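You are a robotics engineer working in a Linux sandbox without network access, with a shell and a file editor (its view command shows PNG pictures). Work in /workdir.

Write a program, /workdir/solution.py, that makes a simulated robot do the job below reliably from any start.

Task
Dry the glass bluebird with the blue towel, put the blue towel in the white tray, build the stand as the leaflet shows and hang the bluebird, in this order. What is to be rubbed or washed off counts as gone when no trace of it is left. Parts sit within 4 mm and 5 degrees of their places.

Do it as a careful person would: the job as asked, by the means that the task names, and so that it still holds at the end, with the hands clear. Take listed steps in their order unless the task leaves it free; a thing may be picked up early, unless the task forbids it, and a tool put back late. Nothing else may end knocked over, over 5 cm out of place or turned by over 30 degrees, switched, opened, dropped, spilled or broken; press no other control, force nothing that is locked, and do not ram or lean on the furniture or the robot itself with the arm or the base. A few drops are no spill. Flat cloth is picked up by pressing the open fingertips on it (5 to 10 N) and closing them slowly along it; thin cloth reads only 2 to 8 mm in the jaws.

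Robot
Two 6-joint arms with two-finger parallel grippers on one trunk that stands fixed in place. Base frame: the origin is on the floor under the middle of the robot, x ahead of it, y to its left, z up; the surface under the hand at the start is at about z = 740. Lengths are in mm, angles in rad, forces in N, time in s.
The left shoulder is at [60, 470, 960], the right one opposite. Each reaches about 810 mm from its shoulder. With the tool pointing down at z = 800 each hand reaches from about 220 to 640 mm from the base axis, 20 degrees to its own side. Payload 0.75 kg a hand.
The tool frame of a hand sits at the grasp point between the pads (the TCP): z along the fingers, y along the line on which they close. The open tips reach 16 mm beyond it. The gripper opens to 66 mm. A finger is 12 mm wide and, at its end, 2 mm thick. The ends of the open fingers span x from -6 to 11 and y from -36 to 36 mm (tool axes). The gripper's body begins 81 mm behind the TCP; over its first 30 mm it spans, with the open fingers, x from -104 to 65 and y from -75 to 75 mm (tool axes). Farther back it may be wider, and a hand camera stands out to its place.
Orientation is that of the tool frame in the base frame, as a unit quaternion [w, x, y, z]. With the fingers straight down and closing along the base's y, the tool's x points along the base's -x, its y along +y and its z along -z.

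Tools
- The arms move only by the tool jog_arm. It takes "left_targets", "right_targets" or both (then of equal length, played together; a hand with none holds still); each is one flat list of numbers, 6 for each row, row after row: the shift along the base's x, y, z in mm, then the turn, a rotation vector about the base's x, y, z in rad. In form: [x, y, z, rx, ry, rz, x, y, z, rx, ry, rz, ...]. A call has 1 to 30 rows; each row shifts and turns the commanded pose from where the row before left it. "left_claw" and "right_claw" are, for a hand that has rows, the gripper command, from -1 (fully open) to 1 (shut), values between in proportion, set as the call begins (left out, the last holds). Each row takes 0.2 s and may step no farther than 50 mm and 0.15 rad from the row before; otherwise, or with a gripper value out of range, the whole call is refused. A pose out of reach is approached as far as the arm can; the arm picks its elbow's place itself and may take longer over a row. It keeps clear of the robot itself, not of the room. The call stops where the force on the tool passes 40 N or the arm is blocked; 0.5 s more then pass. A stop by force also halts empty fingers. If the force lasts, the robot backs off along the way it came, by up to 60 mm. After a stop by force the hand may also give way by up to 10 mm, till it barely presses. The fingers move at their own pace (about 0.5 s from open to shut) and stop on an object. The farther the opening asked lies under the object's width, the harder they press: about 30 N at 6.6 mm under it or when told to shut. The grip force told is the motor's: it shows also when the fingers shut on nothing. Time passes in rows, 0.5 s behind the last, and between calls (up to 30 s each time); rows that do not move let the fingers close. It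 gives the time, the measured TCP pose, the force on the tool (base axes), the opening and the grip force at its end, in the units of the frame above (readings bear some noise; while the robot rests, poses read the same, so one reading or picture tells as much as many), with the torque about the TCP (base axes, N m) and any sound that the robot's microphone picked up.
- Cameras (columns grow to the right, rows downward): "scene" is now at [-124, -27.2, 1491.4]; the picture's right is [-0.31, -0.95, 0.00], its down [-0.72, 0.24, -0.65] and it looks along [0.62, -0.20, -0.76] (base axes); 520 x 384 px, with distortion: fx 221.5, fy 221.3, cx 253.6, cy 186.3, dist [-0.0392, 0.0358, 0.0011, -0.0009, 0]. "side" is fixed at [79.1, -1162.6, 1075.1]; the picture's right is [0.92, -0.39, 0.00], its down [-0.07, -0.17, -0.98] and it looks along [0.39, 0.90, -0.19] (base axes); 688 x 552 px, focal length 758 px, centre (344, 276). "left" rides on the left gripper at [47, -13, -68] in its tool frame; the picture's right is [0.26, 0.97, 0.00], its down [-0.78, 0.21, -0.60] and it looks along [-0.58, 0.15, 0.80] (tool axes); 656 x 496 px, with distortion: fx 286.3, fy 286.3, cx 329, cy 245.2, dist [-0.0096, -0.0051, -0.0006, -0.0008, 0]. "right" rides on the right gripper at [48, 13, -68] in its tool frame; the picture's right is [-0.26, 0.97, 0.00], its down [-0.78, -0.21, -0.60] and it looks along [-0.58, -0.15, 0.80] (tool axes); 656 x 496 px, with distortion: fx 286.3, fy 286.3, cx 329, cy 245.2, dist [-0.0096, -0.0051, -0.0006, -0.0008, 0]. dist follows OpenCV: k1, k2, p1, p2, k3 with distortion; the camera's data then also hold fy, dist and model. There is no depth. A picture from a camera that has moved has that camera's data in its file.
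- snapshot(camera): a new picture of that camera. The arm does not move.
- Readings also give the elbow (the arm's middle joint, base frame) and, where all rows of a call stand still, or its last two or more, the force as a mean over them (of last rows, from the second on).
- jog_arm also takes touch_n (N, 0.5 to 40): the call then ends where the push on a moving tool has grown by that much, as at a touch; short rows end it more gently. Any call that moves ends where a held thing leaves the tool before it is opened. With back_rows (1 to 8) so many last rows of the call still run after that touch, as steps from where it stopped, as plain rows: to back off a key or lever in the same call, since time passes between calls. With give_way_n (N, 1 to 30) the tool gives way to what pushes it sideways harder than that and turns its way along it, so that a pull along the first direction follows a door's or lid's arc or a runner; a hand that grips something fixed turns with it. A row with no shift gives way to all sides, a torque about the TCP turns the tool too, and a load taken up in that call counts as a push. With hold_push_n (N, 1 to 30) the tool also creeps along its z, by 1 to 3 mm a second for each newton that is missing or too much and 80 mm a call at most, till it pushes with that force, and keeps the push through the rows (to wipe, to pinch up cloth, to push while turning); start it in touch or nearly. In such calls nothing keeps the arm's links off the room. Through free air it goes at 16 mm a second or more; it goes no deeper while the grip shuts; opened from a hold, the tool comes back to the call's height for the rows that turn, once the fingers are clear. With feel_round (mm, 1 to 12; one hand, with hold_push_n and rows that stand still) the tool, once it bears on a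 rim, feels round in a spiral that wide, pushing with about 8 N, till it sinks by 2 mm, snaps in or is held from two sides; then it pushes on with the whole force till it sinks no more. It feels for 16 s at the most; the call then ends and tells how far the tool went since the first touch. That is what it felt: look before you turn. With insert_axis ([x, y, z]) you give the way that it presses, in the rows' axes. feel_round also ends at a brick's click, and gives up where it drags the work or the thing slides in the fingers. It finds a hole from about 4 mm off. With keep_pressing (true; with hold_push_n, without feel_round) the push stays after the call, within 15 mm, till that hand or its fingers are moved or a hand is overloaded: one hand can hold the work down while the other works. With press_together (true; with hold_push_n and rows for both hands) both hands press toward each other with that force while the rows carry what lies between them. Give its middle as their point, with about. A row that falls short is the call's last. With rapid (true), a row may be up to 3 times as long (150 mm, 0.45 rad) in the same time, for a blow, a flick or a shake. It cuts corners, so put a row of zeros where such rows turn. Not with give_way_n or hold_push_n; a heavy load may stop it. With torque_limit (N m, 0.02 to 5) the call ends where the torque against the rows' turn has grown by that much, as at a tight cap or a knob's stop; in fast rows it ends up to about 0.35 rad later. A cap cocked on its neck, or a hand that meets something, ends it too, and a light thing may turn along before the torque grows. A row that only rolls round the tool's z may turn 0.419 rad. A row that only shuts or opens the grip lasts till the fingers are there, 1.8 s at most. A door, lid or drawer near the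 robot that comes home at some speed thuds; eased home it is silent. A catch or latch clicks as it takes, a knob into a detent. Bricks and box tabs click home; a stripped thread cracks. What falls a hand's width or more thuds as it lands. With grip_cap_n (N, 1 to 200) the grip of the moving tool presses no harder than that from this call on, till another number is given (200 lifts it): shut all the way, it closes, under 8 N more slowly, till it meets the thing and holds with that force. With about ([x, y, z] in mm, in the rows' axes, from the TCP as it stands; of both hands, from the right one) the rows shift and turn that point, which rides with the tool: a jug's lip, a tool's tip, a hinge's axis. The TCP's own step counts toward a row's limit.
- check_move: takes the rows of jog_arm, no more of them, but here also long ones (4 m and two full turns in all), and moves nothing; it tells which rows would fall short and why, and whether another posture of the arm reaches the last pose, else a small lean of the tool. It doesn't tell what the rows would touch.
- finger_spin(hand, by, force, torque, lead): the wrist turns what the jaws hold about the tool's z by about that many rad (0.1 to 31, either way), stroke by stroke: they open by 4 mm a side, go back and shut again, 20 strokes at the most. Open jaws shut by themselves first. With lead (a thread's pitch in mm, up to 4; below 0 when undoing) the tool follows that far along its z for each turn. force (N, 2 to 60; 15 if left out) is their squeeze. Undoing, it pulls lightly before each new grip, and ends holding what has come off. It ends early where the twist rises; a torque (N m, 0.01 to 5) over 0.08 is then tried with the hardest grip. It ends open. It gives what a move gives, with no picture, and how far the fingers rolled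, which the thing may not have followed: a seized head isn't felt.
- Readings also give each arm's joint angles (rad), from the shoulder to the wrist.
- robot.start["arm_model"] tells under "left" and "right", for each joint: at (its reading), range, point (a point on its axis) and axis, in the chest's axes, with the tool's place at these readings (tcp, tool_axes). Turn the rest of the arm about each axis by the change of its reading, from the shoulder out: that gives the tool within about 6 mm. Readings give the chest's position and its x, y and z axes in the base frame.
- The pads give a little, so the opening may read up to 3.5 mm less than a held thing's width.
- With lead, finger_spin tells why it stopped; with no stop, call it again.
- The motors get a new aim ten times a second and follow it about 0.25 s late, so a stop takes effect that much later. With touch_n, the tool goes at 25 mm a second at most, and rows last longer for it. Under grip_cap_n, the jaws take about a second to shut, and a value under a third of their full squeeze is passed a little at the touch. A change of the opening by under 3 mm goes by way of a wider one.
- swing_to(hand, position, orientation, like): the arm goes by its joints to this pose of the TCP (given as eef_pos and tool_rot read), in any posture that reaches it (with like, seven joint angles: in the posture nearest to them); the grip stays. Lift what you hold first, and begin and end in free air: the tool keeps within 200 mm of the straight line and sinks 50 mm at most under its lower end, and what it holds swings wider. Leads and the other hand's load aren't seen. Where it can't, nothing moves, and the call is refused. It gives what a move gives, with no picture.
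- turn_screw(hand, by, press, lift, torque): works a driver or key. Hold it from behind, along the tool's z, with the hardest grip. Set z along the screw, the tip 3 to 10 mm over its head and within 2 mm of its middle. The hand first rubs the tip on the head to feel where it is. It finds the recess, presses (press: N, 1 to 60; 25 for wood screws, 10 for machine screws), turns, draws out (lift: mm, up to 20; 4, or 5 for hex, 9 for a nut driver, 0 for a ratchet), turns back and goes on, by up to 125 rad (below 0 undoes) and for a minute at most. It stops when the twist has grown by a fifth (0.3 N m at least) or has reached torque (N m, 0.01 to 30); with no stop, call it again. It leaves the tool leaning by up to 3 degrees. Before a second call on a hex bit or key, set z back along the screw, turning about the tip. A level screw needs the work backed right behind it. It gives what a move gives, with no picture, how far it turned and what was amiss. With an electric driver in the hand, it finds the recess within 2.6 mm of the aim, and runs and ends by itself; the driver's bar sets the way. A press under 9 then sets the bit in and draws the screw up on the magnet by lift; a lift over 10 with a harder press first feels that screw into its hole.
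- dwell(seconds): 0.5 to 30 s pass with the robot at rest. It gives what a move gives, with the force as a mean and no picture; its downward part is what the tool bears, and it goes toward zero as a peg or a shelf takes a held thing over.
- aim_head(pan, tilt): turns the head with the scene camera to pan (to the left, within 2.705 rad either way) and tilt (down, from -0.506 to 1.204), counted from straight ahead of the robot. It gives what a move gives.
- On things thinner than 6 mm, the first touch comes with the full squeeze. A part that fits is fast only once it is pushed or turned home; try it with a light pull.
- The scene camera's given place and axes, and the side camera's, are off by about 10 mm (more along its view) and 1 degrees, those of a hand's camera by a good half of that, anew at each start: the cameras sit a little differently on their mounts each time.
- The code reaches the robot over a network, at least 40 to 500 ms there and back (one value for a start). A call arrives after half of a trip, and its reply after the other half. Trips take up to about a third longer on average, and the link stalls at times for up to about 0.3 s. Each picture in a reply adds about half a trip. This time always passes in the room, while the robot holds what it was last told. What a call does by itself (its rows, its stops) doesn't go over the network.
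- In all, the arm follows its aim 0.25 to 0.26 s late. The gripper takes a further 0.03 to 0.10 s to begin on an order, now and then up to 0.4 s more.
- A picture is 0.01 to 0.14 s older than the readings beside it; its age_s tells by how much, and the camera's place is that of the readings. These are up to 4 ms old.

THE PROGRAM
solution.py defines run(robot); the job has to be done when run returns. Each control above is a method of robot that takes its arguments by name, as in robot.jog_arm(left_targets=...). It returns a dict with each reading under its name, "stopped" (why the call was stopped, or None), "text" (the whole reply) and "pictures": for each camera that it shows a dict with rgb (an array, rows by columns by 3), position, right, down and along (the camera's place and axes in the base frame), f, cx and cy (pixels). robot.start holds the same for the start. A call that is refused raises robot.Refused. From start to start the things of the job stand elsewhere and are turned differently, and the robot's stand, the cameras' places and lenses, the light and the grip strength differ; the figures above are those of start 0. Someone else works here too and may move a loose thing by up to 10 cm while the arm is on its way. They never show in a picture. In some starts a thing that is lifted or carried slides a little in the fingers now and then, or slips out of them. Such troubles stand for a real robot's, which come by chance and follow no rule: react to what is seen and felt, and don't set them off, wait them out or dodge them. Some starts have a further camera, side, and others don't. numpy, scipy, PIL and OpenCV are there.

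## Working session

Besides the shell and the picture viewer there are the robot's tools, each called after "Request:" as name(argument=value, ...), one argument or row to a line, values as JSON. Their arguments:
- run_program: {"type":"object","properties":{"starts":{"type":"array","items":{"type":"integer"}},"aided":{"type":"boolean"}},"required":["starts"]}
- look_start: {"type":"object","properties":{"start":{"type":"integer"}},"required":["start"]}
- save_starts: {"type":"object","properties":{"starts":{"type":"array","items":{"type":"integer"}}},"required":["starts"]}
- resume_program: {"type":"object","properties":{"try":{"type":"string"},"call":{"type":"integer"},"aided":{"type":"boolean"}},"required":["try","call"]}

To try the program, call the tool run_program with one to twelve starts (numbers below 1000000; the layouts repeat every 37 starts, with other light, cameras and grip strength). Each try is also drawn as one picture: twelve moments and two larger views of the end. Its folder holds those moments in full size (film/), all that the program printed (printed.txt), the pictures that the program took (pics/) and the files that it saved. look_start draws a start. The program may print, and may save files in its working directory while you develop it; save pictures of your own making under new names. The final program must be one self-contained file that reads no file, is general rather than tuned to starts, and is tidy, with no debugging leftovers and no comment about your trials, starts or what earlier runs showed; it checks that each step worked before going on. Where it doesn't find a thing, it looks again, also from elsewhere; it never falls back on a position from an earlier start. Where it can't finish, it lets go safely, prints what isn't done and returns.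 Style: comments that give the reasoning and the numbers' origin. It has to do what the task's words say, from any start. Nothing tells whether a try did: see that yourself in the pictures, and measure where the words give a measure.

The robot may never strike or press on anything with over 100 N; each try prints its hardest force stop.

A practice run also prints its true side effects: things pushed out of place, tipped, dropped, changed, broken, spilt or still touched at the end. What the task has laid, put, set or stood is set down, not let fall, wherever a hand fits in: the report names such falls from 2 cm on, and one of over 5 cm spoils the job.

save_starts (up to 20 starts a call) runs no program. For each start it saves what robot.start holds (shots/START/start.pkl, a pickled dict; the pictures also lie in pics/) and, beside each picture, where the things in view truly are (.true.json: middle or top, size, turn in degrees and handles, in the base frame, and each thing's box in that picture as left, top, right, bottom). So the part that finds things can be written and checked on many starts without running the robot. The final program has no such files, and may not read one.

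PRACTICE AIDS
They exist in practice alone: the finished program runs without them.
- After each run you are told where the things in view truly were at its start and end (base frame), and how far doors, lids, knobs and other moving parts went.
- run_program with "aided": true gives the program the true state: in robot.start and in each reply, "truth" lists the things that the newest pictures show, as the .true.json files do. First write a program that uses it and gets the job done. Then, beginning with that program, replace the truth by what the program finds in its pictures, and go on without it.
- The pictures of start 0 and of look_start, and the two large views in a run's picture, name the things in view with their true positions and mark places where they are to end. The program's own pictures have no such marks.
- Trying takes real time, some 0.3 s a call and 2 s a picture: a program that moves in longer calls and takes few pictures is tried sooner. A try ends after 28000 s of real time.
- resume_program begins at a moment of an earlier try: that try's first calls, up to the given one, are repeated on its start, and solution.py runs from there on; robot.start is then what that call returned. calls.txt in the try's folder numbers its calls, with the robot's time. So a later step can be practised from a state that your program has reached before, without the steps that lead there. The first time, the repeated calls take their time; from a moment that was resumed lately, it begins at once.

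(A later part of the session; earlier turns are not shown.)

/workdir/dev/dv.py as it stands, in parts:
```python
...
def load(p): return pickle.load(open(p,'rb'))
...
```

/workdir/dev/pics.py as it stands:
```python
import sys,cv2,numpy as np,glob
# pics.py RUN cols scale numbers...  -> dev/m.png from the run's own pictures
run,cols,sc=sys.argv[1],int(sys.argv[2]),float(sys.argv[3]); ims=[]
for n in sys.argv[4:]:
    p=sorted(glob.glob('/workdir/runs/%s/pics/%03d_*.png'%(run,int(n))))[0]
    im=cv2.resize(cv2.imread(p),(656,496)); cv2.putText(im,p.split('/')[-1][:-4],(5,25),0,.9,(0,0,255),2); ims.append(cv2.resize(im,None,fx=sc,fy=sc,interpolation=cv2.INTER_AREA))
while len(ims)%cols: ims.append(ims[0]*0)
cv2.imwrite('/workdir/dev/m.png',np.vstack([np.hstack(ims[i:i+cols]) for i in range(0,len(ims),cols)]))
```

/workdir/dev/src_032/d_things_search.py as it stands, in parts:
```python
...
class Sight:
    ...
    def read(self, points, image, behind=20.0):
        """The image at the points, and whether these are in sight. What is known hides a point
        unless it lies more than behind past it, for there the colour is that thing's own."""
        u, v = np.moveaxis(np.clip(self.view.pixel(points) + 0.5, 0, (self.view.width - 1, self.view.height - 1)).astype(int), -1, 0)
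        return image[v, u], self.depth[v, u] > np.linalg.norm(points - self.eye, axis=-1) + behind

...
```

```bash
cd /workdir; for r in 026 027 028 029 033; do echo $r $(cat runs/${r}_*/printed.txt | grep -c "slipped"); done; cat runs/02[6-9]_*/printed.txt runs/033_*/printed.txt | grep slipped | sort | uniq -c; ls runs/033_start299/pics | grep png | tail -32 | tr '\n' ' '; python3 dev/pics.py 033_start299 4 0.55 $(ls runs/033_start299/pics | grep png | tail -24 | head -12 | cut -c1-3)
```

```text
026 0
027 0
028 0
029 4
033 4
      5 Trouble: the bar slipped out of the right hand
      2 Trouble: the bird slipped out of the left hand
      1 Trouble: the second upright slipped out of the right hand
283_left.png 285_left.png 295_right.png 298_right.png 302_right.png 305_right.png 311_left.png 314_left.png 318_right.png 321_right.png 325_right.png 328_right.png 331_right.png 334_right.png 337_right.png 340_right.png 343_right.png 347_right.png 350_right.png 353_right.png 356_right.png 359_right.png 362_right.png 366_right.png 369_right.png 372_right.png 375_right.png 378_right.png 381_right.png 384_right.png 388_right.png 391_right.png 
```

View /workdir/dev/m.png

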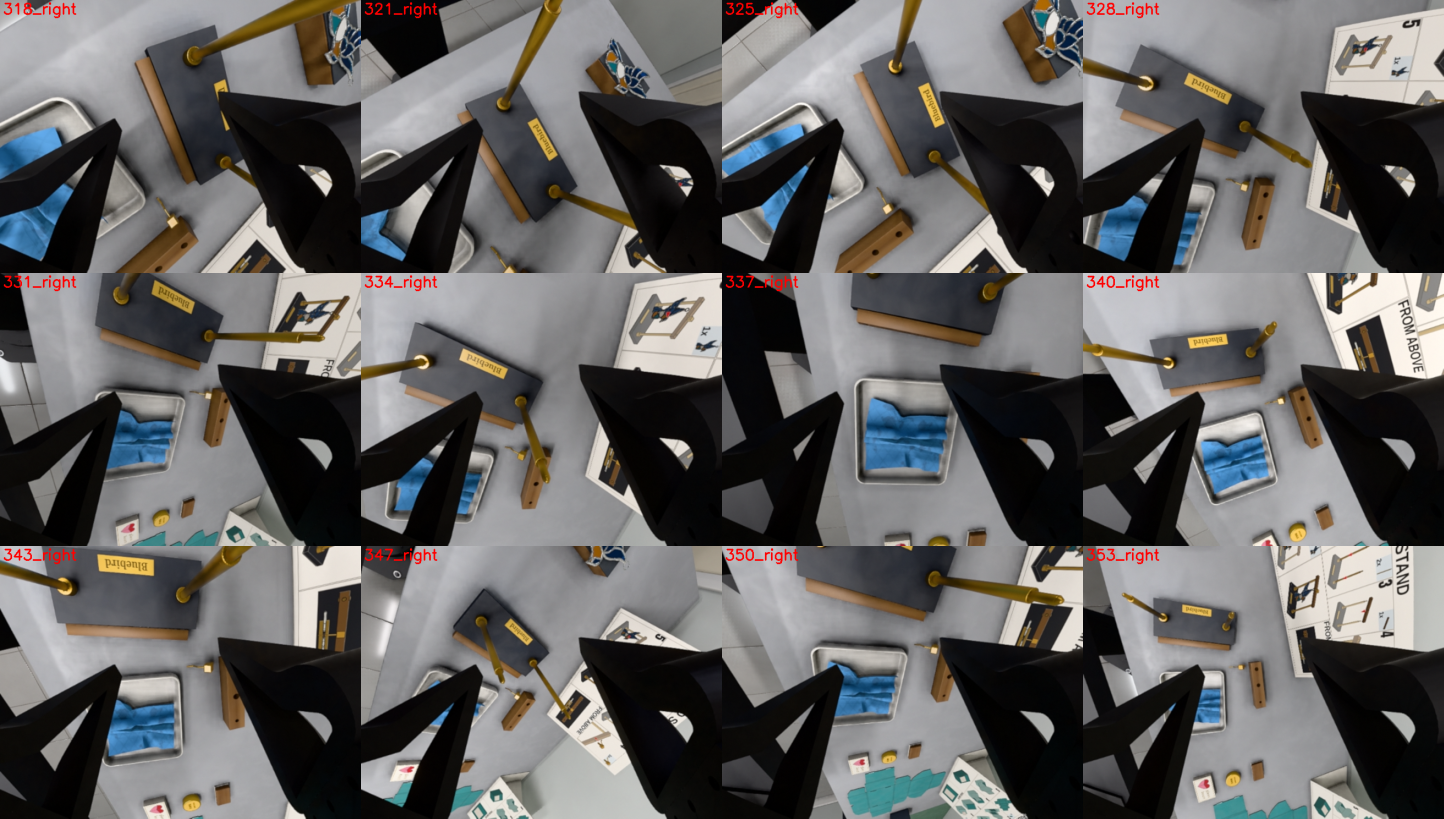

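```bash
cd /workdir; for s in 299 295 300 291; do echo; echo $s; ls runs/033_start$s/pics | grep png | sed 's/_left.png/L/;s/_right.png/R/' | tr '\n' ' ' | cut -c180-; done; python3 dev/pics.py 033_start299 4 0.55 $(ls runs/033_start299/pics | grep png | tail -36 | head -12 | cut -c1-3); grep -B22 -A3 "TROUBLE the bar slipped" runs/029_*/trace.txt | cut -d/ -f3 | cut -c1-220
```

```text
299
5L 150R 152R 155R 168L 172L 174L 177L 193R 196R 201R 203R 209R 220L 226L 230L 232L 234L 236L 238L 248R 251R 254R 256R 259R 269L 273L 278L 281L 283L 285L 295R 298R 302R 305R 311L 314L 318R 321R 325R 328R 331R 334R 337R 340R 343R 347R 350R 353R 356R 359R 362R 366R 369R 372R 375R 378R 381R 384R 388R 391R 

295
1R 154R 166R 170R 173R 175R 182R 191L 196L 200L 203L 207L 209L 211L 213L 215L 225R 228R 231R 233R 236R 244L 249L 252L 254L 256L 258L 261L 263L 272R 275R 280R 282R 285R 300R 303R 307R 311R 314R 317R 325R 327R 330L 332L 334L 337L 339L 341L 343L 345L 347L 349L 360R 363R 366R 368R 371R 379R 381R 386L 388L 390L 392L 394L 405R 409L 412L 414L 417L 422L 425L 429R 431R 432L 444L 

300
1R 155R 157R 163R 171L 176L 179L 183L 185L 187L 197L 200R 203R 205R 209R 216L 221L 225L 227L 229L 231L 241R 244R 248R 251R 254R 267R 271R 274R 277R 282R 286R 288R 291R 298R 300R 304L 306L 308L 310L 312L 314L 316L 318L 320L 330L 336R 339R 341R 344R 352R 356R 359L 361L 363L 365L 374L 378L 381L 383L 386L 392L 395L 399R 402R 403L 415L 

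291
7L 161R 165L 170R 185R 190L 194R 199L 203R 220R 224L 229R 233L 236R 258R 261R 267L 271L 276L 282R 284R 287R 298L 301L 303L 306L 321R 325R 328R 330R 333R 341L 346L 349L 351L 353L 355L 365R 368R 371R 373R 376R 386L 390L 393L 395L 397L 399L 408R 412R 416R 418R 421R 426R 430R 433R 436R 441R 443R 446R 454R 457R 460L 462L 466L 468L 470L 472L 474L 483R 486R 490R 493R 497R 505R 507R 510L 512L 514L 516L 525R 529L 532L 534L 537L 545L 548L 551R 553R 554L 567L 
trace.txt-  492  52     fit second upright 0.91
trace.txt-  493  52     line miss [-1.   0.5  0.2] F [-1. -1.  2.] gap 9.2
trace.txt-  493  53     fit base 0.93
trace.txt-  493  53     fit first upright 0.89
trace.txt-  493  53     fit second upright 0.88
trace.txt-  495  53     line miss [-0.8 -0.5 -0.2] F [0. 1. 3.] gap 9.2
trace.txt-  498  53     line miss [0.5 0.2 5.1] F [-1. -0.  8.] gap 9.2
trace.txt-  498  53     let_go R (76,0,4;0) . base
trace.txt-  501  53       line miss [ 0.  -0.  -2.1] F [ 6.  8. -6.] gap 23.0
trace.txt-  501  53   locate second upright
trace.txt-  511  54       fit base 0.98
trace.txt-  511  54       fit second upright 0.98
trace.txt-  511  54     seated second upright -> True 10s
trace.txt-  511  54 mount bar
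trace.txt-  511  54   locate bar
trace.txt-  517  55     fit bar 0.99
trace.txt-  517  55   choose bar <3.32,R,5350> at [50.1  0.   8. ] way [-0.6  0.  -0.8] close [0. 1. 0.] slant 0.00
trace.txt-  517  55   take R bar 5350
trace.txt-  523  56     fit bar 0.99
trace.txt-  525  57     fit bar 0.99
trace.txt-  528  58     fit bar 1.00
trace.txt-  532  58     line miss [-2.5  0.1 -4.1] F [12.  1. -8.] gap 14.8
trace.txt:  534  58     TROUBLE the bar slipped out of the right hand
trace.txt-  534  58 recover
trace.txt-  536  58   line miss [-0.  0. -1.] F [-1.  0. -5.] gap 14.2
trace.txt-  538  58 mount bar
```

View /workdir/dev/m.png

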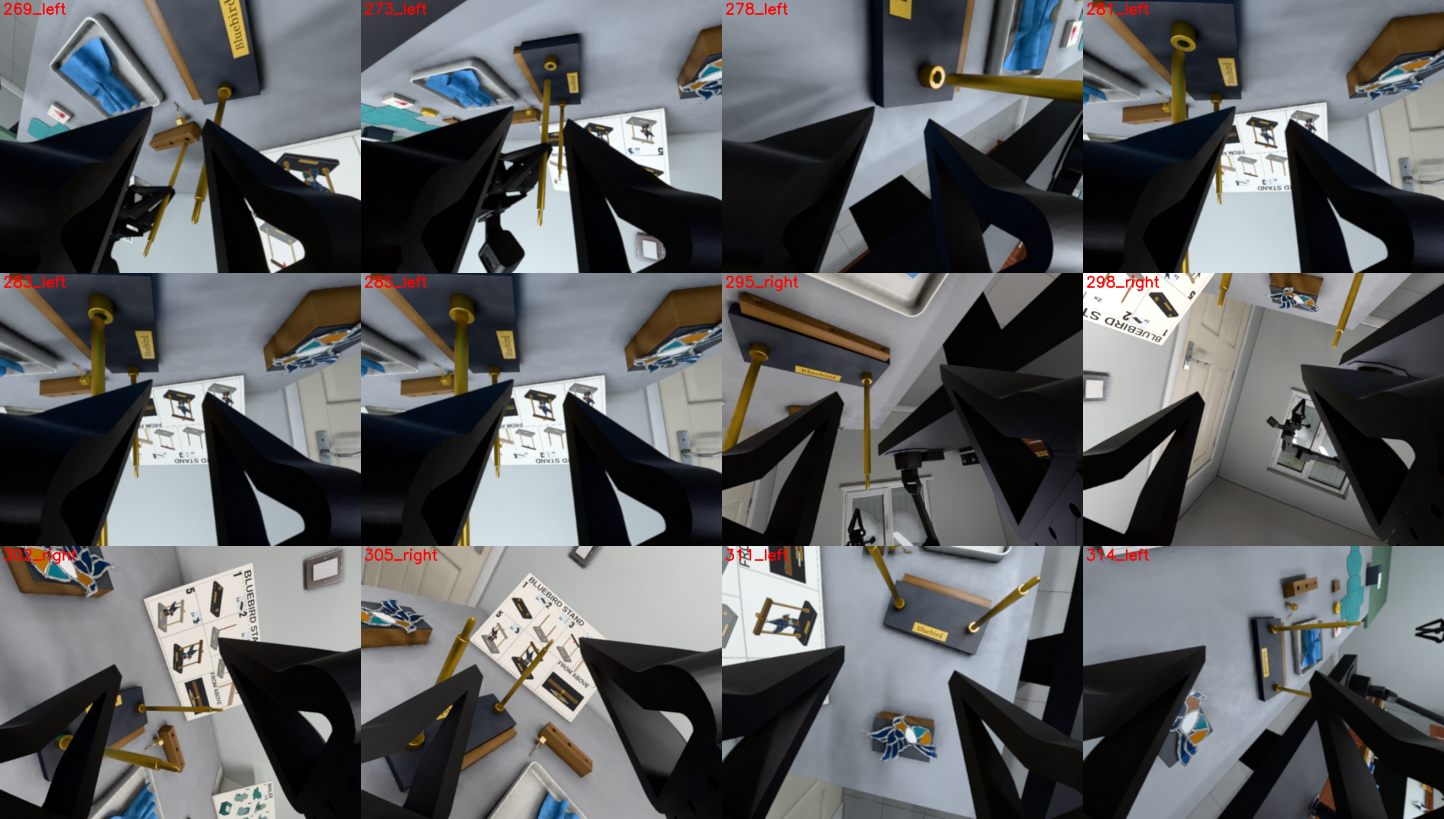

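```bash
cd /workdir; cat > /tmp/p.py <<'EOF'
import pickle,glob,numpy as np,re
np.set_printoptions(precision=1,suppress=True,linewidth=200)
for f in sorted(glob.glob('runs/0[12]*/trace.txt')):
    for m in re.finditer(r'^ *(\d+) +\d+ +TROUBLE the (.*) slipped out of the (\w+) hand',open(f).read(),re.M):
        C=pickle.load(open(f.replace('trace.txt','calls.pkl'),'rb')); side=m[3]
        k=min(range(len(C)),key=lambda k:abs(C[k]['reply']['clock']-int(m[1])))
        print(f[5:17],m[2],C[k]['tag'],' | '.join('z%.0f g%.1f f%.0f%s'%(d['reply'][side+'_eef_pos'][2],d['reply'][side+'_finger_gap'],d['reply'][side+'_grasp_force'],' STOP' if d['reply']['stopped'] else '') for d in C[k-3:k+1]))
EOF
python3 /tmp/p.py; for s in 295 300; do grep -n "" runs/033_start$s/calls.txt >/dev/null; done;  python3 dev/pics.py 033_start295 4 0.55 275 280 282 285 300 303 307 311; cp dev/m.png /tmp/a.png; python3 dev/pics.py 033_start300 4 0.55 244 248 251 254 267 271 274 277; python3 -c "
import cv2,numpy as np; cv2.imwrite('dev/m.png',np.vstack([cv2.imread('/tmp/a.png'),cv2.imread('dev/m.png')]))"
```

```text
016_start38/ hook take z779 g28.1 f0 | z779 g13.2 f21 | z787 g13.1 f21 | z823 g0.0 f17
017_start78/ second upright insert z861 g9.2 f22 | z868 g9.2 f21 | z904 g9.1 f22 | z912 g0.9 f22 STOP
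018_start134 bird mount z805 g41.4 f33 | z839 g41.4 f32 | z1040 g41.4 f33 | z919 g0.1 f23 STOP
018_start52/ bar insert z760 g14.8 f33 | z767 g14.8 f33 | z802 g14.8 f33 | z900 g0.2 f26 STOP
018_start64/ bird mount z798 g44.8 f26 | z803 g44.6 f26 | z838 g44.5 f27 | z928 g0.2 f21 STOP
019_start113 towel wipe z825 g2.2 f17 | z851 g2.2 f17 | z851 g27.4 f0 | z851 g0.0 f21
019_start113 first upright insert z896 g9.1 f28 | z876 g9.1 f29 | z878 g33.9 f0 | z879 g0.0 f20
019_start113 second upright insert z894 g9.3 f28 | z1022 g9.3 f28 | z1022 g34.1 f0 | z1022 g0.2 f21
019_start113 second upright take z782 g26.2 f0 | z782 g8.3 f28 | z787 g8.3 f28 | z816 g0.1 f22 STOP
019_start119 towel wipe z821 g2.1 f20 | z860 g2.1 f20 | z860 g27.1 f0 | z860 g0.0 f25
019_start119 first upright insert z898 g9.1 f33 | z856 g9.1 f33 | z856 g34.3 f0 | z856 g0.0 f25
019_start119 second upright insert z894 g9.0 f34 | z968 g9.0 f33 | z970 g34.4 f0 | z971 g0.1 f25
019_start119 second upright insert z759 g9.1 f33 | z768 g9.1 f33 | z801 g9.1 f33 | z854 g0.0 f26 STOP
019_start134 towel wipe z825 g2.1 f22 | z890 g2.1 f22 | z890 g27.6 f0 | z891 g0.4 f25
019_start43/ towel wipe z819 g2.3 f27 | z839 g2.3 f26 | z839 g26.8 f0 | z839 g0.1 f25
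019_start48/ towel wipe z821 g2.2 f31 | z856 g2.2 f31 | z855 g27.0 f0 | z855 g0.2 f23
019_start48/ first upright insert z898 g9.1 f32 | z906 g9.1 f31 | z906 g34.1 f0 | z906 g0.0 f24
019_start48/ second upright insert z895 g8.8 f31 | z907 g8.5 f31 | z907 g34.0 f0 | z907 g0.0 f24
019_start48/ bar insert z803 g14.8 f31 | z1012 g14.8 f31 | z1012 g39.8 f0 | z1012 g0.1 f24
019_start48/ hook insert z820 g12.9 f31 | z966 g12.9 f31 | z967 g37.8 f0 | z967 g0.0 f24
019_start48/ bird mount z841 g44.3 f31 | z863 g44.3 f31 | z864 g66.0 f0 | z864 g0.0 f22
019_start53/ towel wipe z817 g2.0 f23 | z865 g2.0 f23 | z865 g27.2 f0 | z866 g0.0 f19
019_start64/ towel wipe z819 g2.2 f20 | z851 g2.2 f21 | z850 g27.4 f0 | z850 g0.0 f20
019_start64/ first upright insert z906 g9.2 f27 | z999 g9.2 f27 | z1001 g34.2 f0 | z1001 g0.0 f20
019_start64/ second upright insert z908 g9.3 f27 | z921 g9.3 f27 | z922 g34.1 f0 | z922 g0.0 f20
019_start64/ bar insert z809 g15.2 f26 | z955 g15.2 f26 | z956 g40.3 f0 | z956 g0.2 f19
019_start64/ hook insert z819 g13.0 f27 | z920 g13.0 f27 | z920 g37.6 f0 | z922 g0.0 f21
019_start64/ hook insert z773 g12.9 f28 | z780 g12.9 f28 | z818 g12.9 f27 | z942 g0.1 f21 STOP
019_start64/ bird mount z867 g44.3 f27 | z880 g44.3 f27 | z880 g65.8 f0 | z880 g0.0 f20
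019_start73/ towel wipe z823 g1.6 f23 | z870 g1.6 f24 | z870 g26.8 f0 | z870 g0.0 f26
019_start73/ first upright insert z889 g9.0 f33 | z884 g9.0 f33 | z884 g34.0 f0 | z885 g0.0 f26
019_start73/ first upright insert z756 g8.9 f33 | z758 g9.0 f33 | z792 g9.0 f34 | z876 g0.1 f26 STOP
019_start73/ second upright insert z888 g9.2 f34 | z893 g9.2 f33 | z895 g34.0 f0 | z895 g0.2 f25
019_start73/ bar insert z806 g15.1 f33 | z957 g15.1 f33 | z957 g40.2 f0 | z957 g0.3 f24
019_start73/ hook insert z818 g12.9 f33 | z924 g12.9 f33 | z924 g38.0 f0 | z924 g0.0 f26
020_start192 bird mount z817 g43.6 f30 | z851 g43.6 f30 | z884 g42.5 f26 | z882 g0.2 f24 STOP
020_start195 second upright insert z919 g4.2 f33 | z919 g4.2 f33 | z919 g4.2 f33 | z915 g1.2 f33
020_start213 hook take z769 g35.6 f0 | z765 g18.6 f6 | z765 g14.5 f33 | z769 g0.0 f23
021_start239 second upright set_down z898 g31.0 f22 STOP | z898 g30.9 f22 | z898 g30.8 f22 | z896 g0.0 f18 STOP
029_start270 second upright insert z896 g9.2 f34 | z898 g9.2 f33 | z900 g9.2 f34 | z890 g0.0 f26 STOP
029_start287 bar take z754 g31.3 f0 | z754 g14.8 f33 | z760 g14.8 f33 | z796 g0.0 f23
029_start289 bird mount z804 g44.3 f33 | z812 g44.3 f34 | z846 g44.3 f33 | z854 g0.1 f26 STOP
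029_start289 bird mount z760 g27.6 f33 | z765 g27.2 f33 | z800 g27.2 f33 | z802 g0.1 f26 STOP
```

View /workdir/dev/m.png

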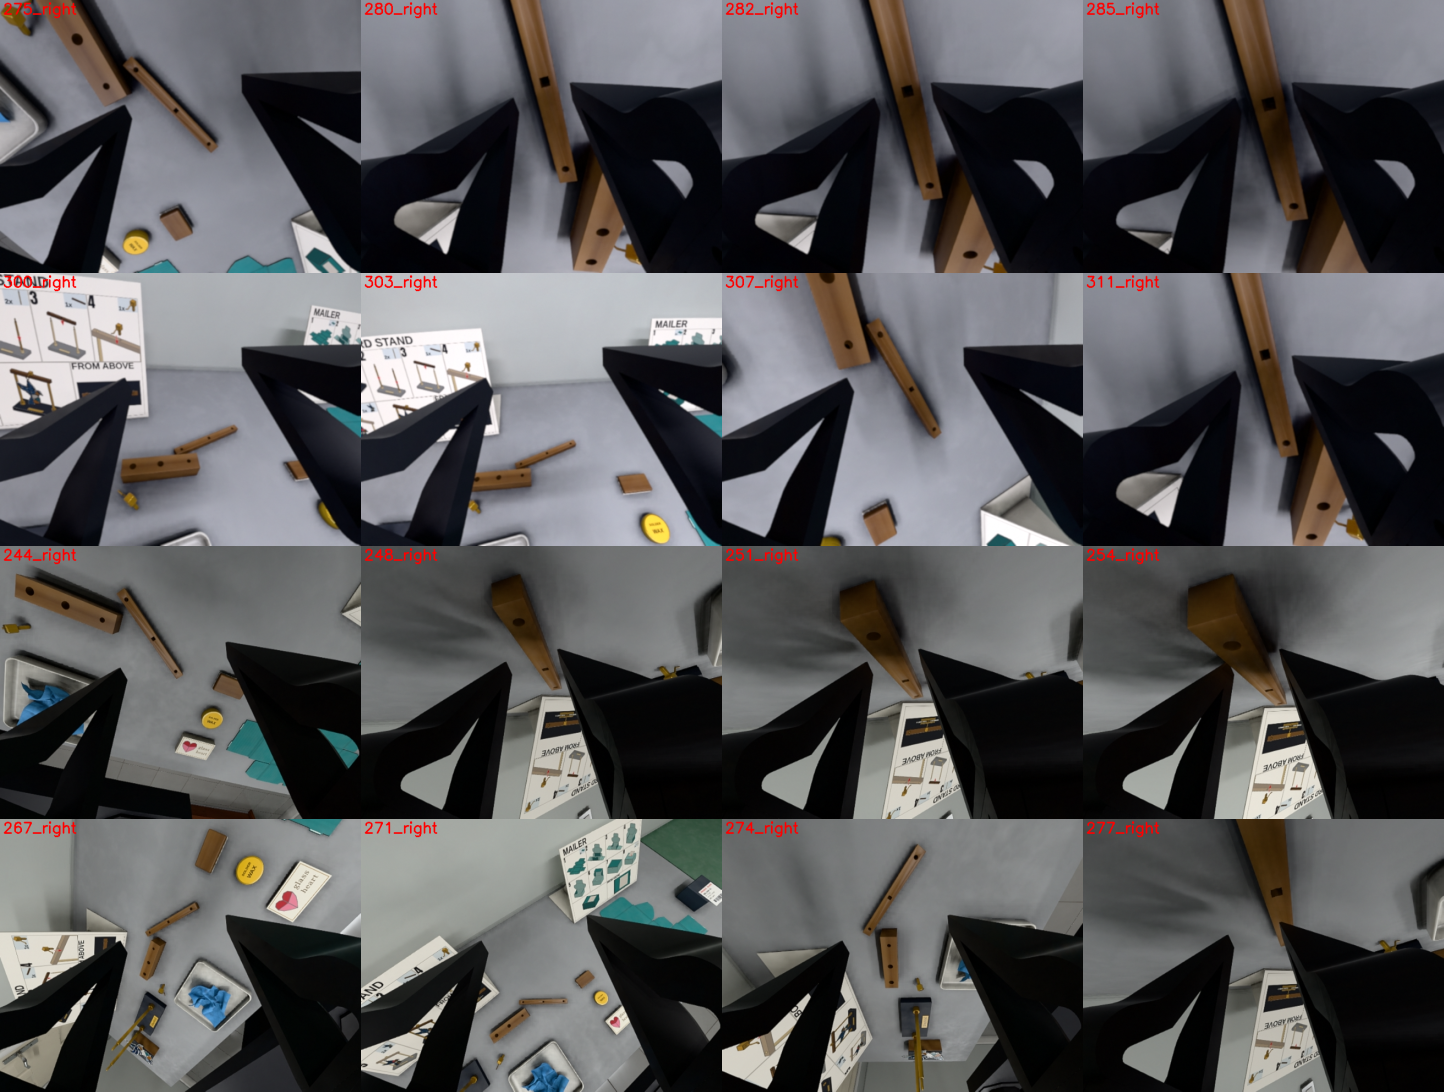

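```bash
cd /workdir; s=292; ls runs/033_start$s/pics | grep png | sed 's/_left.png/L/;s/_right.png/R/' | tr '\n' ' ' | cut -c280-; echo; awk '{printf "%s:%s%s ", $1,$2,($4=="snapshot"?"*":"")}' runs/033_start$s/calls.txt | cut -d' ' -f225-400 | fold -w 200
```

```text
9R 243R 251L 255L 259L 262L 264L 266L 269L 271L 273L 284R 287R 290R 293R 298R 305R 315R 318R 321R 324R 327R 332R 334R 338R 345R 349R 352R 355R 358R 361R 363R 369R 376R 378R 386R 390R 392R 395R 403R 406R 409L 412L 416L 418L 420L 422L 424L 426L 428L 438R 441R 444R 446R 449R 455R 458R 461L 463L 465L 467L 469L 471L 473L 483R 487L 490L 492L 495L 503L 507L 510R 512R 513L 525R 

225:482.9 226:483.1* 227:489.8 228:490.0* 229:491.5 230:491.6* 231:493.3 232:493.5* 233:495.3 234:497.8 235:498.7 236:499.8 237:501.9 238:509.0 239:512.5 240:513.6 241:515.7 242:515.9* 243:521.5 244:5
25.3 245:525.5* 246:534.9 247:541.5 248:541.7* 249:543.5 250:543.7* 251:545.2 252:546.5 253:548.1 254:549.4 255:549.6* 256:551.0 257:552.3 258:553.3 259:554.4 260:556.1 261:558.0 262:558.2* 263:561.8 
264:562.7 265:563.8 266:565.9 267:567.2 268:568.3 269:574.3 270:577.5 271:577.7* 272:578.9 273:581.0 274:581.2* 275:582.3 276:587.6 277:587.8* 278:590.8 279:593.7 280:593.9* 281:597.6 282:602.3 283:60
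2.5* 284:610.9 285:617.9 286:620.4 287:620.5* 288:622.4 289:622.6* 290:624.1 291:625.6 292:627.3 293:627.5* 294:629.2 295:631.1 296:632.4 297:633.9 298:638.9 299:641.4 300:641.6* 301:642.8 302:645.0 3
03:645.3* 304:646.4 305:649.3 306:649.5* 307:652.4 308:657.3 309:657.5* 310:661.2 311:666.5 312:666.7* 313:673.8 314:676.5 315:676.7* 316:678.6 317:678.8* 318:680.2 319:681.5 320:683.2 321:684.7 322:6
84.9* 323:686.3 324:687.6 325:688.5 326:689.6 327:691.3 328:693.2 329:693.4* 330:700.5 331:700.7* 332:704.5 333:705.8 334:706.7 335:708.1 336:710.1 337:711.2 338:714.4 339:714.5* 340:716.5 341:720.6 3
42:720.8* 343:723.2 344:723.4* 345:725.3 346:726.8 347:727.0* 348:728.4 349:729.7 350:730.8 351:731.7 352:732.8 353:734.5 354:736.6 355:736.8* 356:744.0 357:745.3 358:745.5* 359:748.7 360:752.3 361:75
2.5* 362:757.1 363:757.3* 364:765.6 365:772.3 366:774.4 367:774.5* 368:778.3 369:778.5* 370:781.2 371:781.4* 372:784.4 373:784.6* 374:788.1 375:788.3* 376:790.4 377:790.5* 378:791.8 379:792.0* 380:794
.1 381:796.0 382:796.9 383:798.0 384:800.1 385:806.8 386:807.9 387:810.1 388:810.3* 389:811.3 390:814.9 391:815.1* 392:817.0 393:821.7 394:821.9* 395:823.8 396:824.0* 397:825.4 398:826.5 399:826.7* 40
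0:828.1
```

View /workdir/runs/033_start292/film.png

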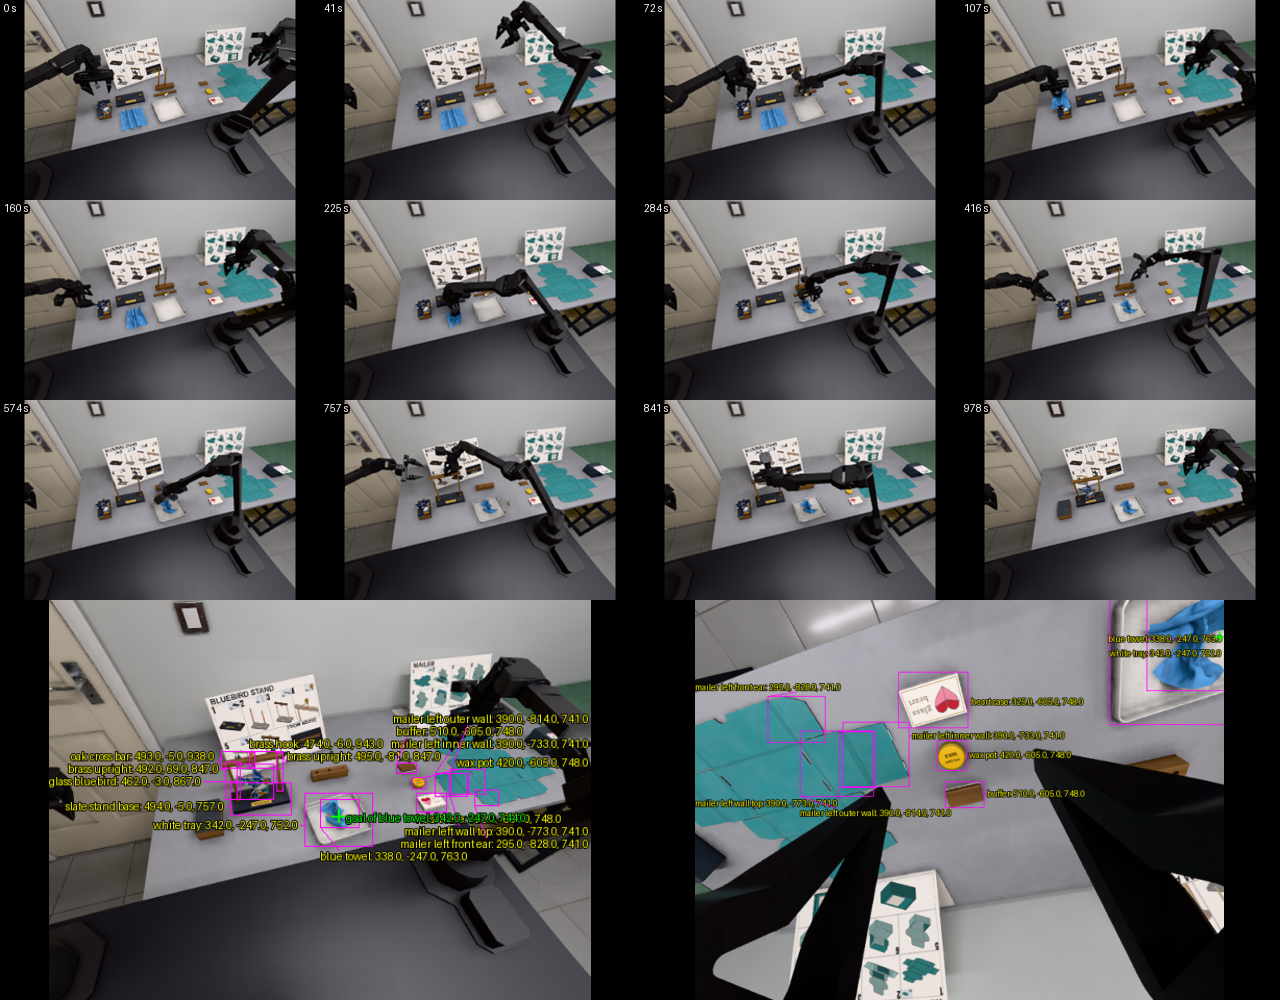

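```bash
cd /workdir; python3 dev/pics.py 033_start292 4 0.55 287 290 293 298 305 315 318 327 332 334 338 345 349 352 355 358
```

```text
(no output)
```

View /workdir/dev/m.png

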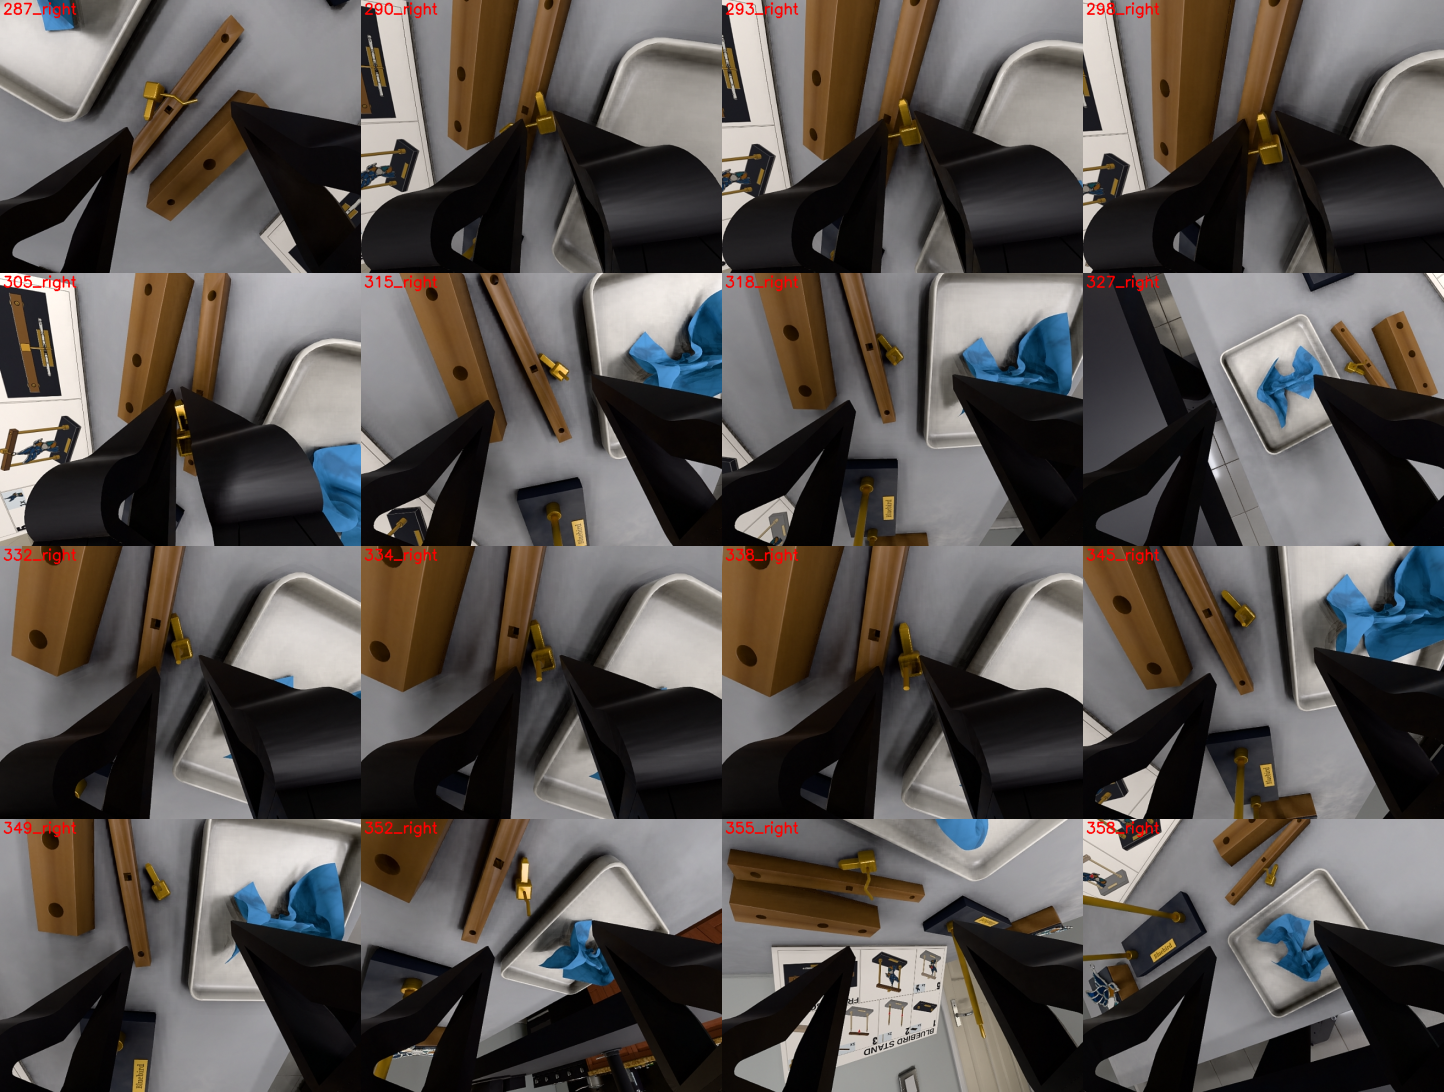

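```bash
cd /workdir; grep -n "^def \|^class \|^[A-Z_]* *=" src/a_geom.py | cut -c1-170; grep -n "^def tool_axes" -A8 src/a_geom.py; grep -n "^class Box" -A62 src/a_geom.py; grep -n "^FINGER_BALLS" -B3 -A16 src/a_geom.py; cat dev/ideal.py
```

```text
20:TABLE = 740.0
24:class Trouble(Exception):
28:def vec(*a):
32:def unit(v):
37:def norm(v):
41:def ramp(x, zero, one):
45:def wrap(a, period=2 * np.pi):
49:def turn(w):
53:def turn_of(R):
57:def about(axis, a):
69:def pose(p=(0, 0, 0), R=np.eye(3)):
76:def flat(x, y, yaw, z=TABLE):
80:def inv(T):
84:def at(T, p):
89:def shifted(T, d):
93:def nudged(T, x):
98:def gap_between(A, B):
103:def yaw_of(T):
107:def heading(a):
111:def carried_to(J, lever):
116:def lying(shift, yaw):
121:def loose(shift, angle):
125:def spread_about(spread, lever):
131:def tool_axes(azimuth, tilt, roll=0.0):
142:SHOULDER = {"left": vec(60, 470, 960), "right": vec(60, -470, 960)}
146:Q_LOW = vec(-2.0, -1.2, 0.55, -2.9, 0.15, -2.95)
147:Q_HIGH = vec(2.0, 1.21, 2.95, 2.9, 2.10, 2.95)
150:def forward(side, q):
161:def inverse(side, T):
175:def joint_room(q):
183:def balls_along(a, b, r, step=None):
190:FINGER_BALLS = np.vstack([balls_along((x0, y, z), (x1, y, z), r, 1.7 * r) for x0, x1, y, z, r in (
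195:def finger_balls(opening):
200:def palm_balls(side):
207:class Box:
233:def balls_block(balls, points, eye):
243:def clearance(balls, boxes):
262:def moved_balls(T, balls):
267:def link_balls(side, elbow, wrist):
275:def find_path(start, goal, free, rng):
131:def tool_axes(azimuth, tilt, roll=0.0):
132-    """Fingers down, then leant by tilt so that they point toward azimuth, then rolled about their
133-    own axis. With no roll the jaws close along a level line and the camera hangs underneath."""
134-    return about(2, azimuth) @ about(1, np.pi - np.asarray(tilt)) @ about(2, roll)
135-
136-
137-# ----------------------------------------------------------------------------------------------
138-# Arm kinematics. The link lengths and joint ranges are those of robot.start["arm_model"].
139-# Joints: waist, shoulder, elbow, forearm roll, wrist pitch, wrist roll; the left arm's waist and
207:class Box:
208-    def __init__(self, low, high, T=np.eye(4)):
209-        low, high = np.asarray(low, float), np.asarray(high, float)
210-        self.frame, self.half = T @ pose((low + high) / 2), (high - low) / 2
211-
212-    def moved(self, T):
213-        return Box(-self.half, self.half, T @ self.frame)
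214-
215-    def distance(self, p):
216-        d = np.abs((p - self.frame[:3, 3]) @ self.frame[:3, :3]) - self.half
217-        return np.linalg.norm(np.maximum(d, 0), axis=-1) + np.minimum(d.max(-1), 0)
218-
219-    def entry(self, points, ways, grow=0.0):
220-        """After how many times its way each point enters the box; infinite if it never does."""
221-        a, d = (points - self.frame[:3, 3]) @ self.frame[:3, :3], ways @ self.frame[:3, :3] + 1e-9
222-        t0, t1 = (-self.half - grow - a) / d, (self.half + grow - a) / d
223-        first = np.minimum(t0, t1).max(-1).clip(0)
224-        return np.where(first < np.maximum(t0, t1).min(-1), first, np.inf)
225-
226-    def balls(self):
227-        r = max(self.half.min(), self.half.max() / 10)
228-        inner = np.maximum(self.half - r, 0)
229-        grid = np.stack(np.meshgrid(*[np.linspace(-h, h, int(np.ceil(h / r)) + 1) for h in inner]), -1).reshape(-1, 3)
230-        return np.c_[at(self.frame, grid), np.full(len(grid), 1.15 * r)]
231-
232-
233-def balls_block(balls, points, eye):
234-    """Whether any of the balls lies between eye and points (arrays that broadcast)."""
235-    d = eye - points
236-    length = np.linalg.norm(d, axis=-1, keepdims=True)
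237-    d = d / length
238-    along = d @ balls[:, :3].T - (d * points).sum(-1, keepdims=True)
239-    square = (balls[:, :3] ** 2).sum(1) + (points ** 2).sum(-1, keepdims=True) - 2 * points @ balls[:, :3].T
240-    return ((square - along ** 2 < balls[:, 3] ** 2) & (along > -0.5 * balls[:, 3]) & (along < length)).any(-1)
241-
242-
243-def clearance(balls, boxes):
244-    """The least gap, up to 70 mm, between each set of balls (..., n, 4) and the boxes. To save time
245-    the balls are taken in sixes, and each six is first tested as one large ball."""
246-    n = balls.shape[-2]
247-    sixes = balls.reshape(-1, n, 4)[:, np.minimum(np.arange(n + -n % 6), n - 1)].reshape(-1, (n + 5) // 6, 6, 4).astype(np.float32)
248-    middle = sixes[..., :3].mean(2)
249-    size = (np.linalg.norm(sixes[..., :3] - middle[:, :, None], axis=-1) + sixes[..., 3]).max(2)
250-    low, high = (middle - size[..., None]).min(1), (middle + size[..., None]).max(1)
251-    least = np.full(len(sixes), 70.0)
252-    for box in boxes:
253-        centre, reach = box.frame[:3, 3], np.abs(box.frame[:3, :3]) @ box.half
254-        sets = np.flatnonzero(np.maximum(low - centre - reach, centre - reach - high).max(1) < least)
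255-        if len(sets):
256-            i, j = np.nonzero(box.distance(middle[sets]) - size[sets] < least[sets, None])
257-            near = sixes[sets[i], j]
258-            np.minimum.at(least, sets[i], (box.distance(near[..., :3]) - near[..., 3]).min(-1))
259-    return least.reshape(balls.shape[:-2])
260-
261-
262-def moved_balls(T, balls):
263-    centres = at(T, balls[..., :3])
264-    return np.concatenate([centres, np.broadcast_to(balls[..., 3:], centres.shape[:-1] + (1,))], -1)
265-
266-
267-def link_balls(side, elbow, wrist):
268-    s = np.linspace(0, 1, 8)[:, None]
269-    upper = SHOULDER[side] + s[3:] * (elbow[..., None, :] - SHOULDER[side])
187-
188-
189-# A finger tapers from its 2 x 10 mm end at z = 16 to about 40 mm at the slide; y counts from the pad.
190:FINGER_BALLS = np.vstack([balls_along((x0, y, z), (x1, y, z), r, 1.7 * r) for x0, x1, y, z, r in (
191-    (0, 7.5, 1.3, 14.2, 1.9), (-0.5, 7.3, 2.6, 10, 2.7), (-1.5, 7.4, 4.1, 4.5, 3.6), (-3, 7.4, 6, -2.5, 4.8),
192-    (-4, 7.6, 8.4, -11, 6.3), (-6, 8.3, 11.2, -21, 8.2), (-6, 8, 17, -35, 13), (-3, 5, 18, -52, 17), (0, 0, 18, -68, 21))])
193-
194-
195-def finger_balls(opening):
196-    one = FINGER_BALLS + np.multiply.outer(opening, (0, 0.5, 0, 0))[..., None, :]
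197-    return np.concatenate([one, one * (1, -1, 1, 1)], -2)
198-
199-
200-def palm_balls(side):
201-    """The slide (150 mm wide), the bracket on the -x side, the motor and the hand's camera."""
202-    y = -13 if side == "left" else 13
203-    return np.vstack([balls_along((0, -58, -101), (0, 58, -101), 28, 24), balls_along((-35, 0, -114), (-80, 0, -110), 33, 24),
204-                      balls_along((0, 0, -130), (0, 0, -200), 40), balls_along((49, y, -73), (40, y, -95), 21)])
205-
206-
# the whole program on an ideal robot with no vision: tests planning only. usage: ideal.py LAYOUTS...  (trace in dev/ideal/L.txt)
exec(open('/workdir/dev/sim.py').read())
import traceback
LAG_WIDTH[:]=0; LAG_SAG[:]=0; LAG_LOCAL[:]=1e-6; ARM_ERROR[:]=0
class Ideal(FakeRobot):
    def __init__(s):
        super().__init__(); s.now={k:v for k,v in s.start.items() if k!='pictures'}; s.width=0; s.T={}
        for h in SHOULDER: s.place(h,HOME[h])
        s.start={**s.now,'pictures':s.start['pictures']}
        s.mount={h:inv(read_pose(pickle.load(open('/workdir/shots/0/start.pkl','rb')),h))@View(s.start['pictures'][h]).told for h in SHOULDER}
        s.start['pictures']={h:s.snapshot(h)['pictures'][h] for h in SHOULDER}
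    def place(s,h,T):
        s.T[h]=T; x,y,z,w=Rotation.from_matrix(T[:3,:3]).as_quat(); s.now[h+'_eef_pos']=T[:3,3]; s.now[h+'_tool_rot']=[w,x,y,z]
    def jog_arm(s,**a):
        for h in SHOULDER:
            for r in np.reshape(a.get(h+'_targets',[]),(-1,6)):
                assert norm(r[:3])<=50 and norm(r[3:])<=.15
                s.place(h,nudged(s.T[h],r)); s.now['clock']+=.2
            if h+'_claw' in a: s.now[h+'_finger_gap']=max(33*(1-a[h+'_claw']),s.width if a[h+'_claw']==1 else 0)
        s.now['clock']+=.8
        return {**s.now,'stopped':None,'text':''}
    def snapshot(s,camera):
        C=s.T[camera]@s.mount[camera]; s.now['clock']+=.5
        return {'pictures':{camera:{**s.start['pictures'][camera],'position':C[:3,3],'right':C[:3,0],'down':C[:3,1],'along':C[:3,2]}}}
FakeRobot=Ideal
src=open('/workdir/dev/aid.py').read()
Arm.look=lambda self: (self.rig.robot.now.update(clock=self.rig.robot.now['clock']+.5),type('V',(),dict(name=self.side+' camera',camera=self.belief[self.side+' camera']))())[1]
Job.survey=lambda s:None
def _find(s,views,name,whole=True): s.note(name); s.cloth=at(s.belief['towel'],grid((-20,20),(-20,20),0)); return True
Job.find=Job.spot=_find; Job.match=lambda *a:True; Job.check_hold=lambda *a:True; Job.keep=lambda s,v:(setattr(v,'number',1e9),v)[1]
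Job.wet_panes=lambda s:0; Job.edge_fit=lambda *a:type('F',(),dict(count=0,share=0,logs=[]))()
Belief.between=lambda s,*a:np.eye(3)*.1
_take=Job.take
def take(s,arm,name,k):
    G=kind_of(name).grasps; s.robot.width=G.widths[G.hold[k]]; _take(s,arm,name,k)
Job.take=take
class S:
    view=type('V',(),dict(colours={'blue':0}))
    def read(s,p,i): return np.ones(len(p)),np.ones(len(p),bool)
Job.sights=lambda *a:[S()]
_l=Arm.line
def l(s,*p,**k): _l(s,*[shifted(T,4*EZ) if s.held=='bird' and s.rig.touching and T[2,3]<s.tool[2,3]-10 else T for T in p],**k)
Arm.line=l
_view=Job.view
def view(s,arm,*a,**k):
    v=_view(s,arm,*a,**k)
    if v is None: note('NO VIEW',arm.side)
    elif TAG[-1]=='line_up':
        d=v.camera[:3,3]-a[0].mean(0); note('watch from %.0f az %.0f el %.0f'%(norm(d),np.degrees(np.arctan2(d[1],d[0])),np.degrees(np.arcsin(d[2]/norm(d)))))
    return v
Job.view=view
_look0=Arm.look; _line0=Arm.line
exec(src); Arm.look=_look0; Arm.line=_line0
os.makedirs('/workdir/dev/ideal',exist_ok=True)
_Job=Job
for s in map(int,sys.argv[1:]):
    Job=_Job; job=make(s); TRACE.clear(); RIG[:]=[job]; CALLS.clear(); TAG[:]=['']; t0=time.time(); Job=lambda r:job
    print('== layout',s,flush=True)
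    try: _run(None)
    except Exception: traceback.print_exc()
    open('/workdir/dev/ideal/%d.txt'%s,'w').write('\n'.join(TRACE)+'\n')
    print('   clock %.0f cpu %.0f takes'%(job.last['clock'],time.time()-t0),' '.join(t.split()[3]+t.split()[4] for t in TRACE if t.split()[2]=='take'),'stand',sh(job.belief['base']),flush=True)
```

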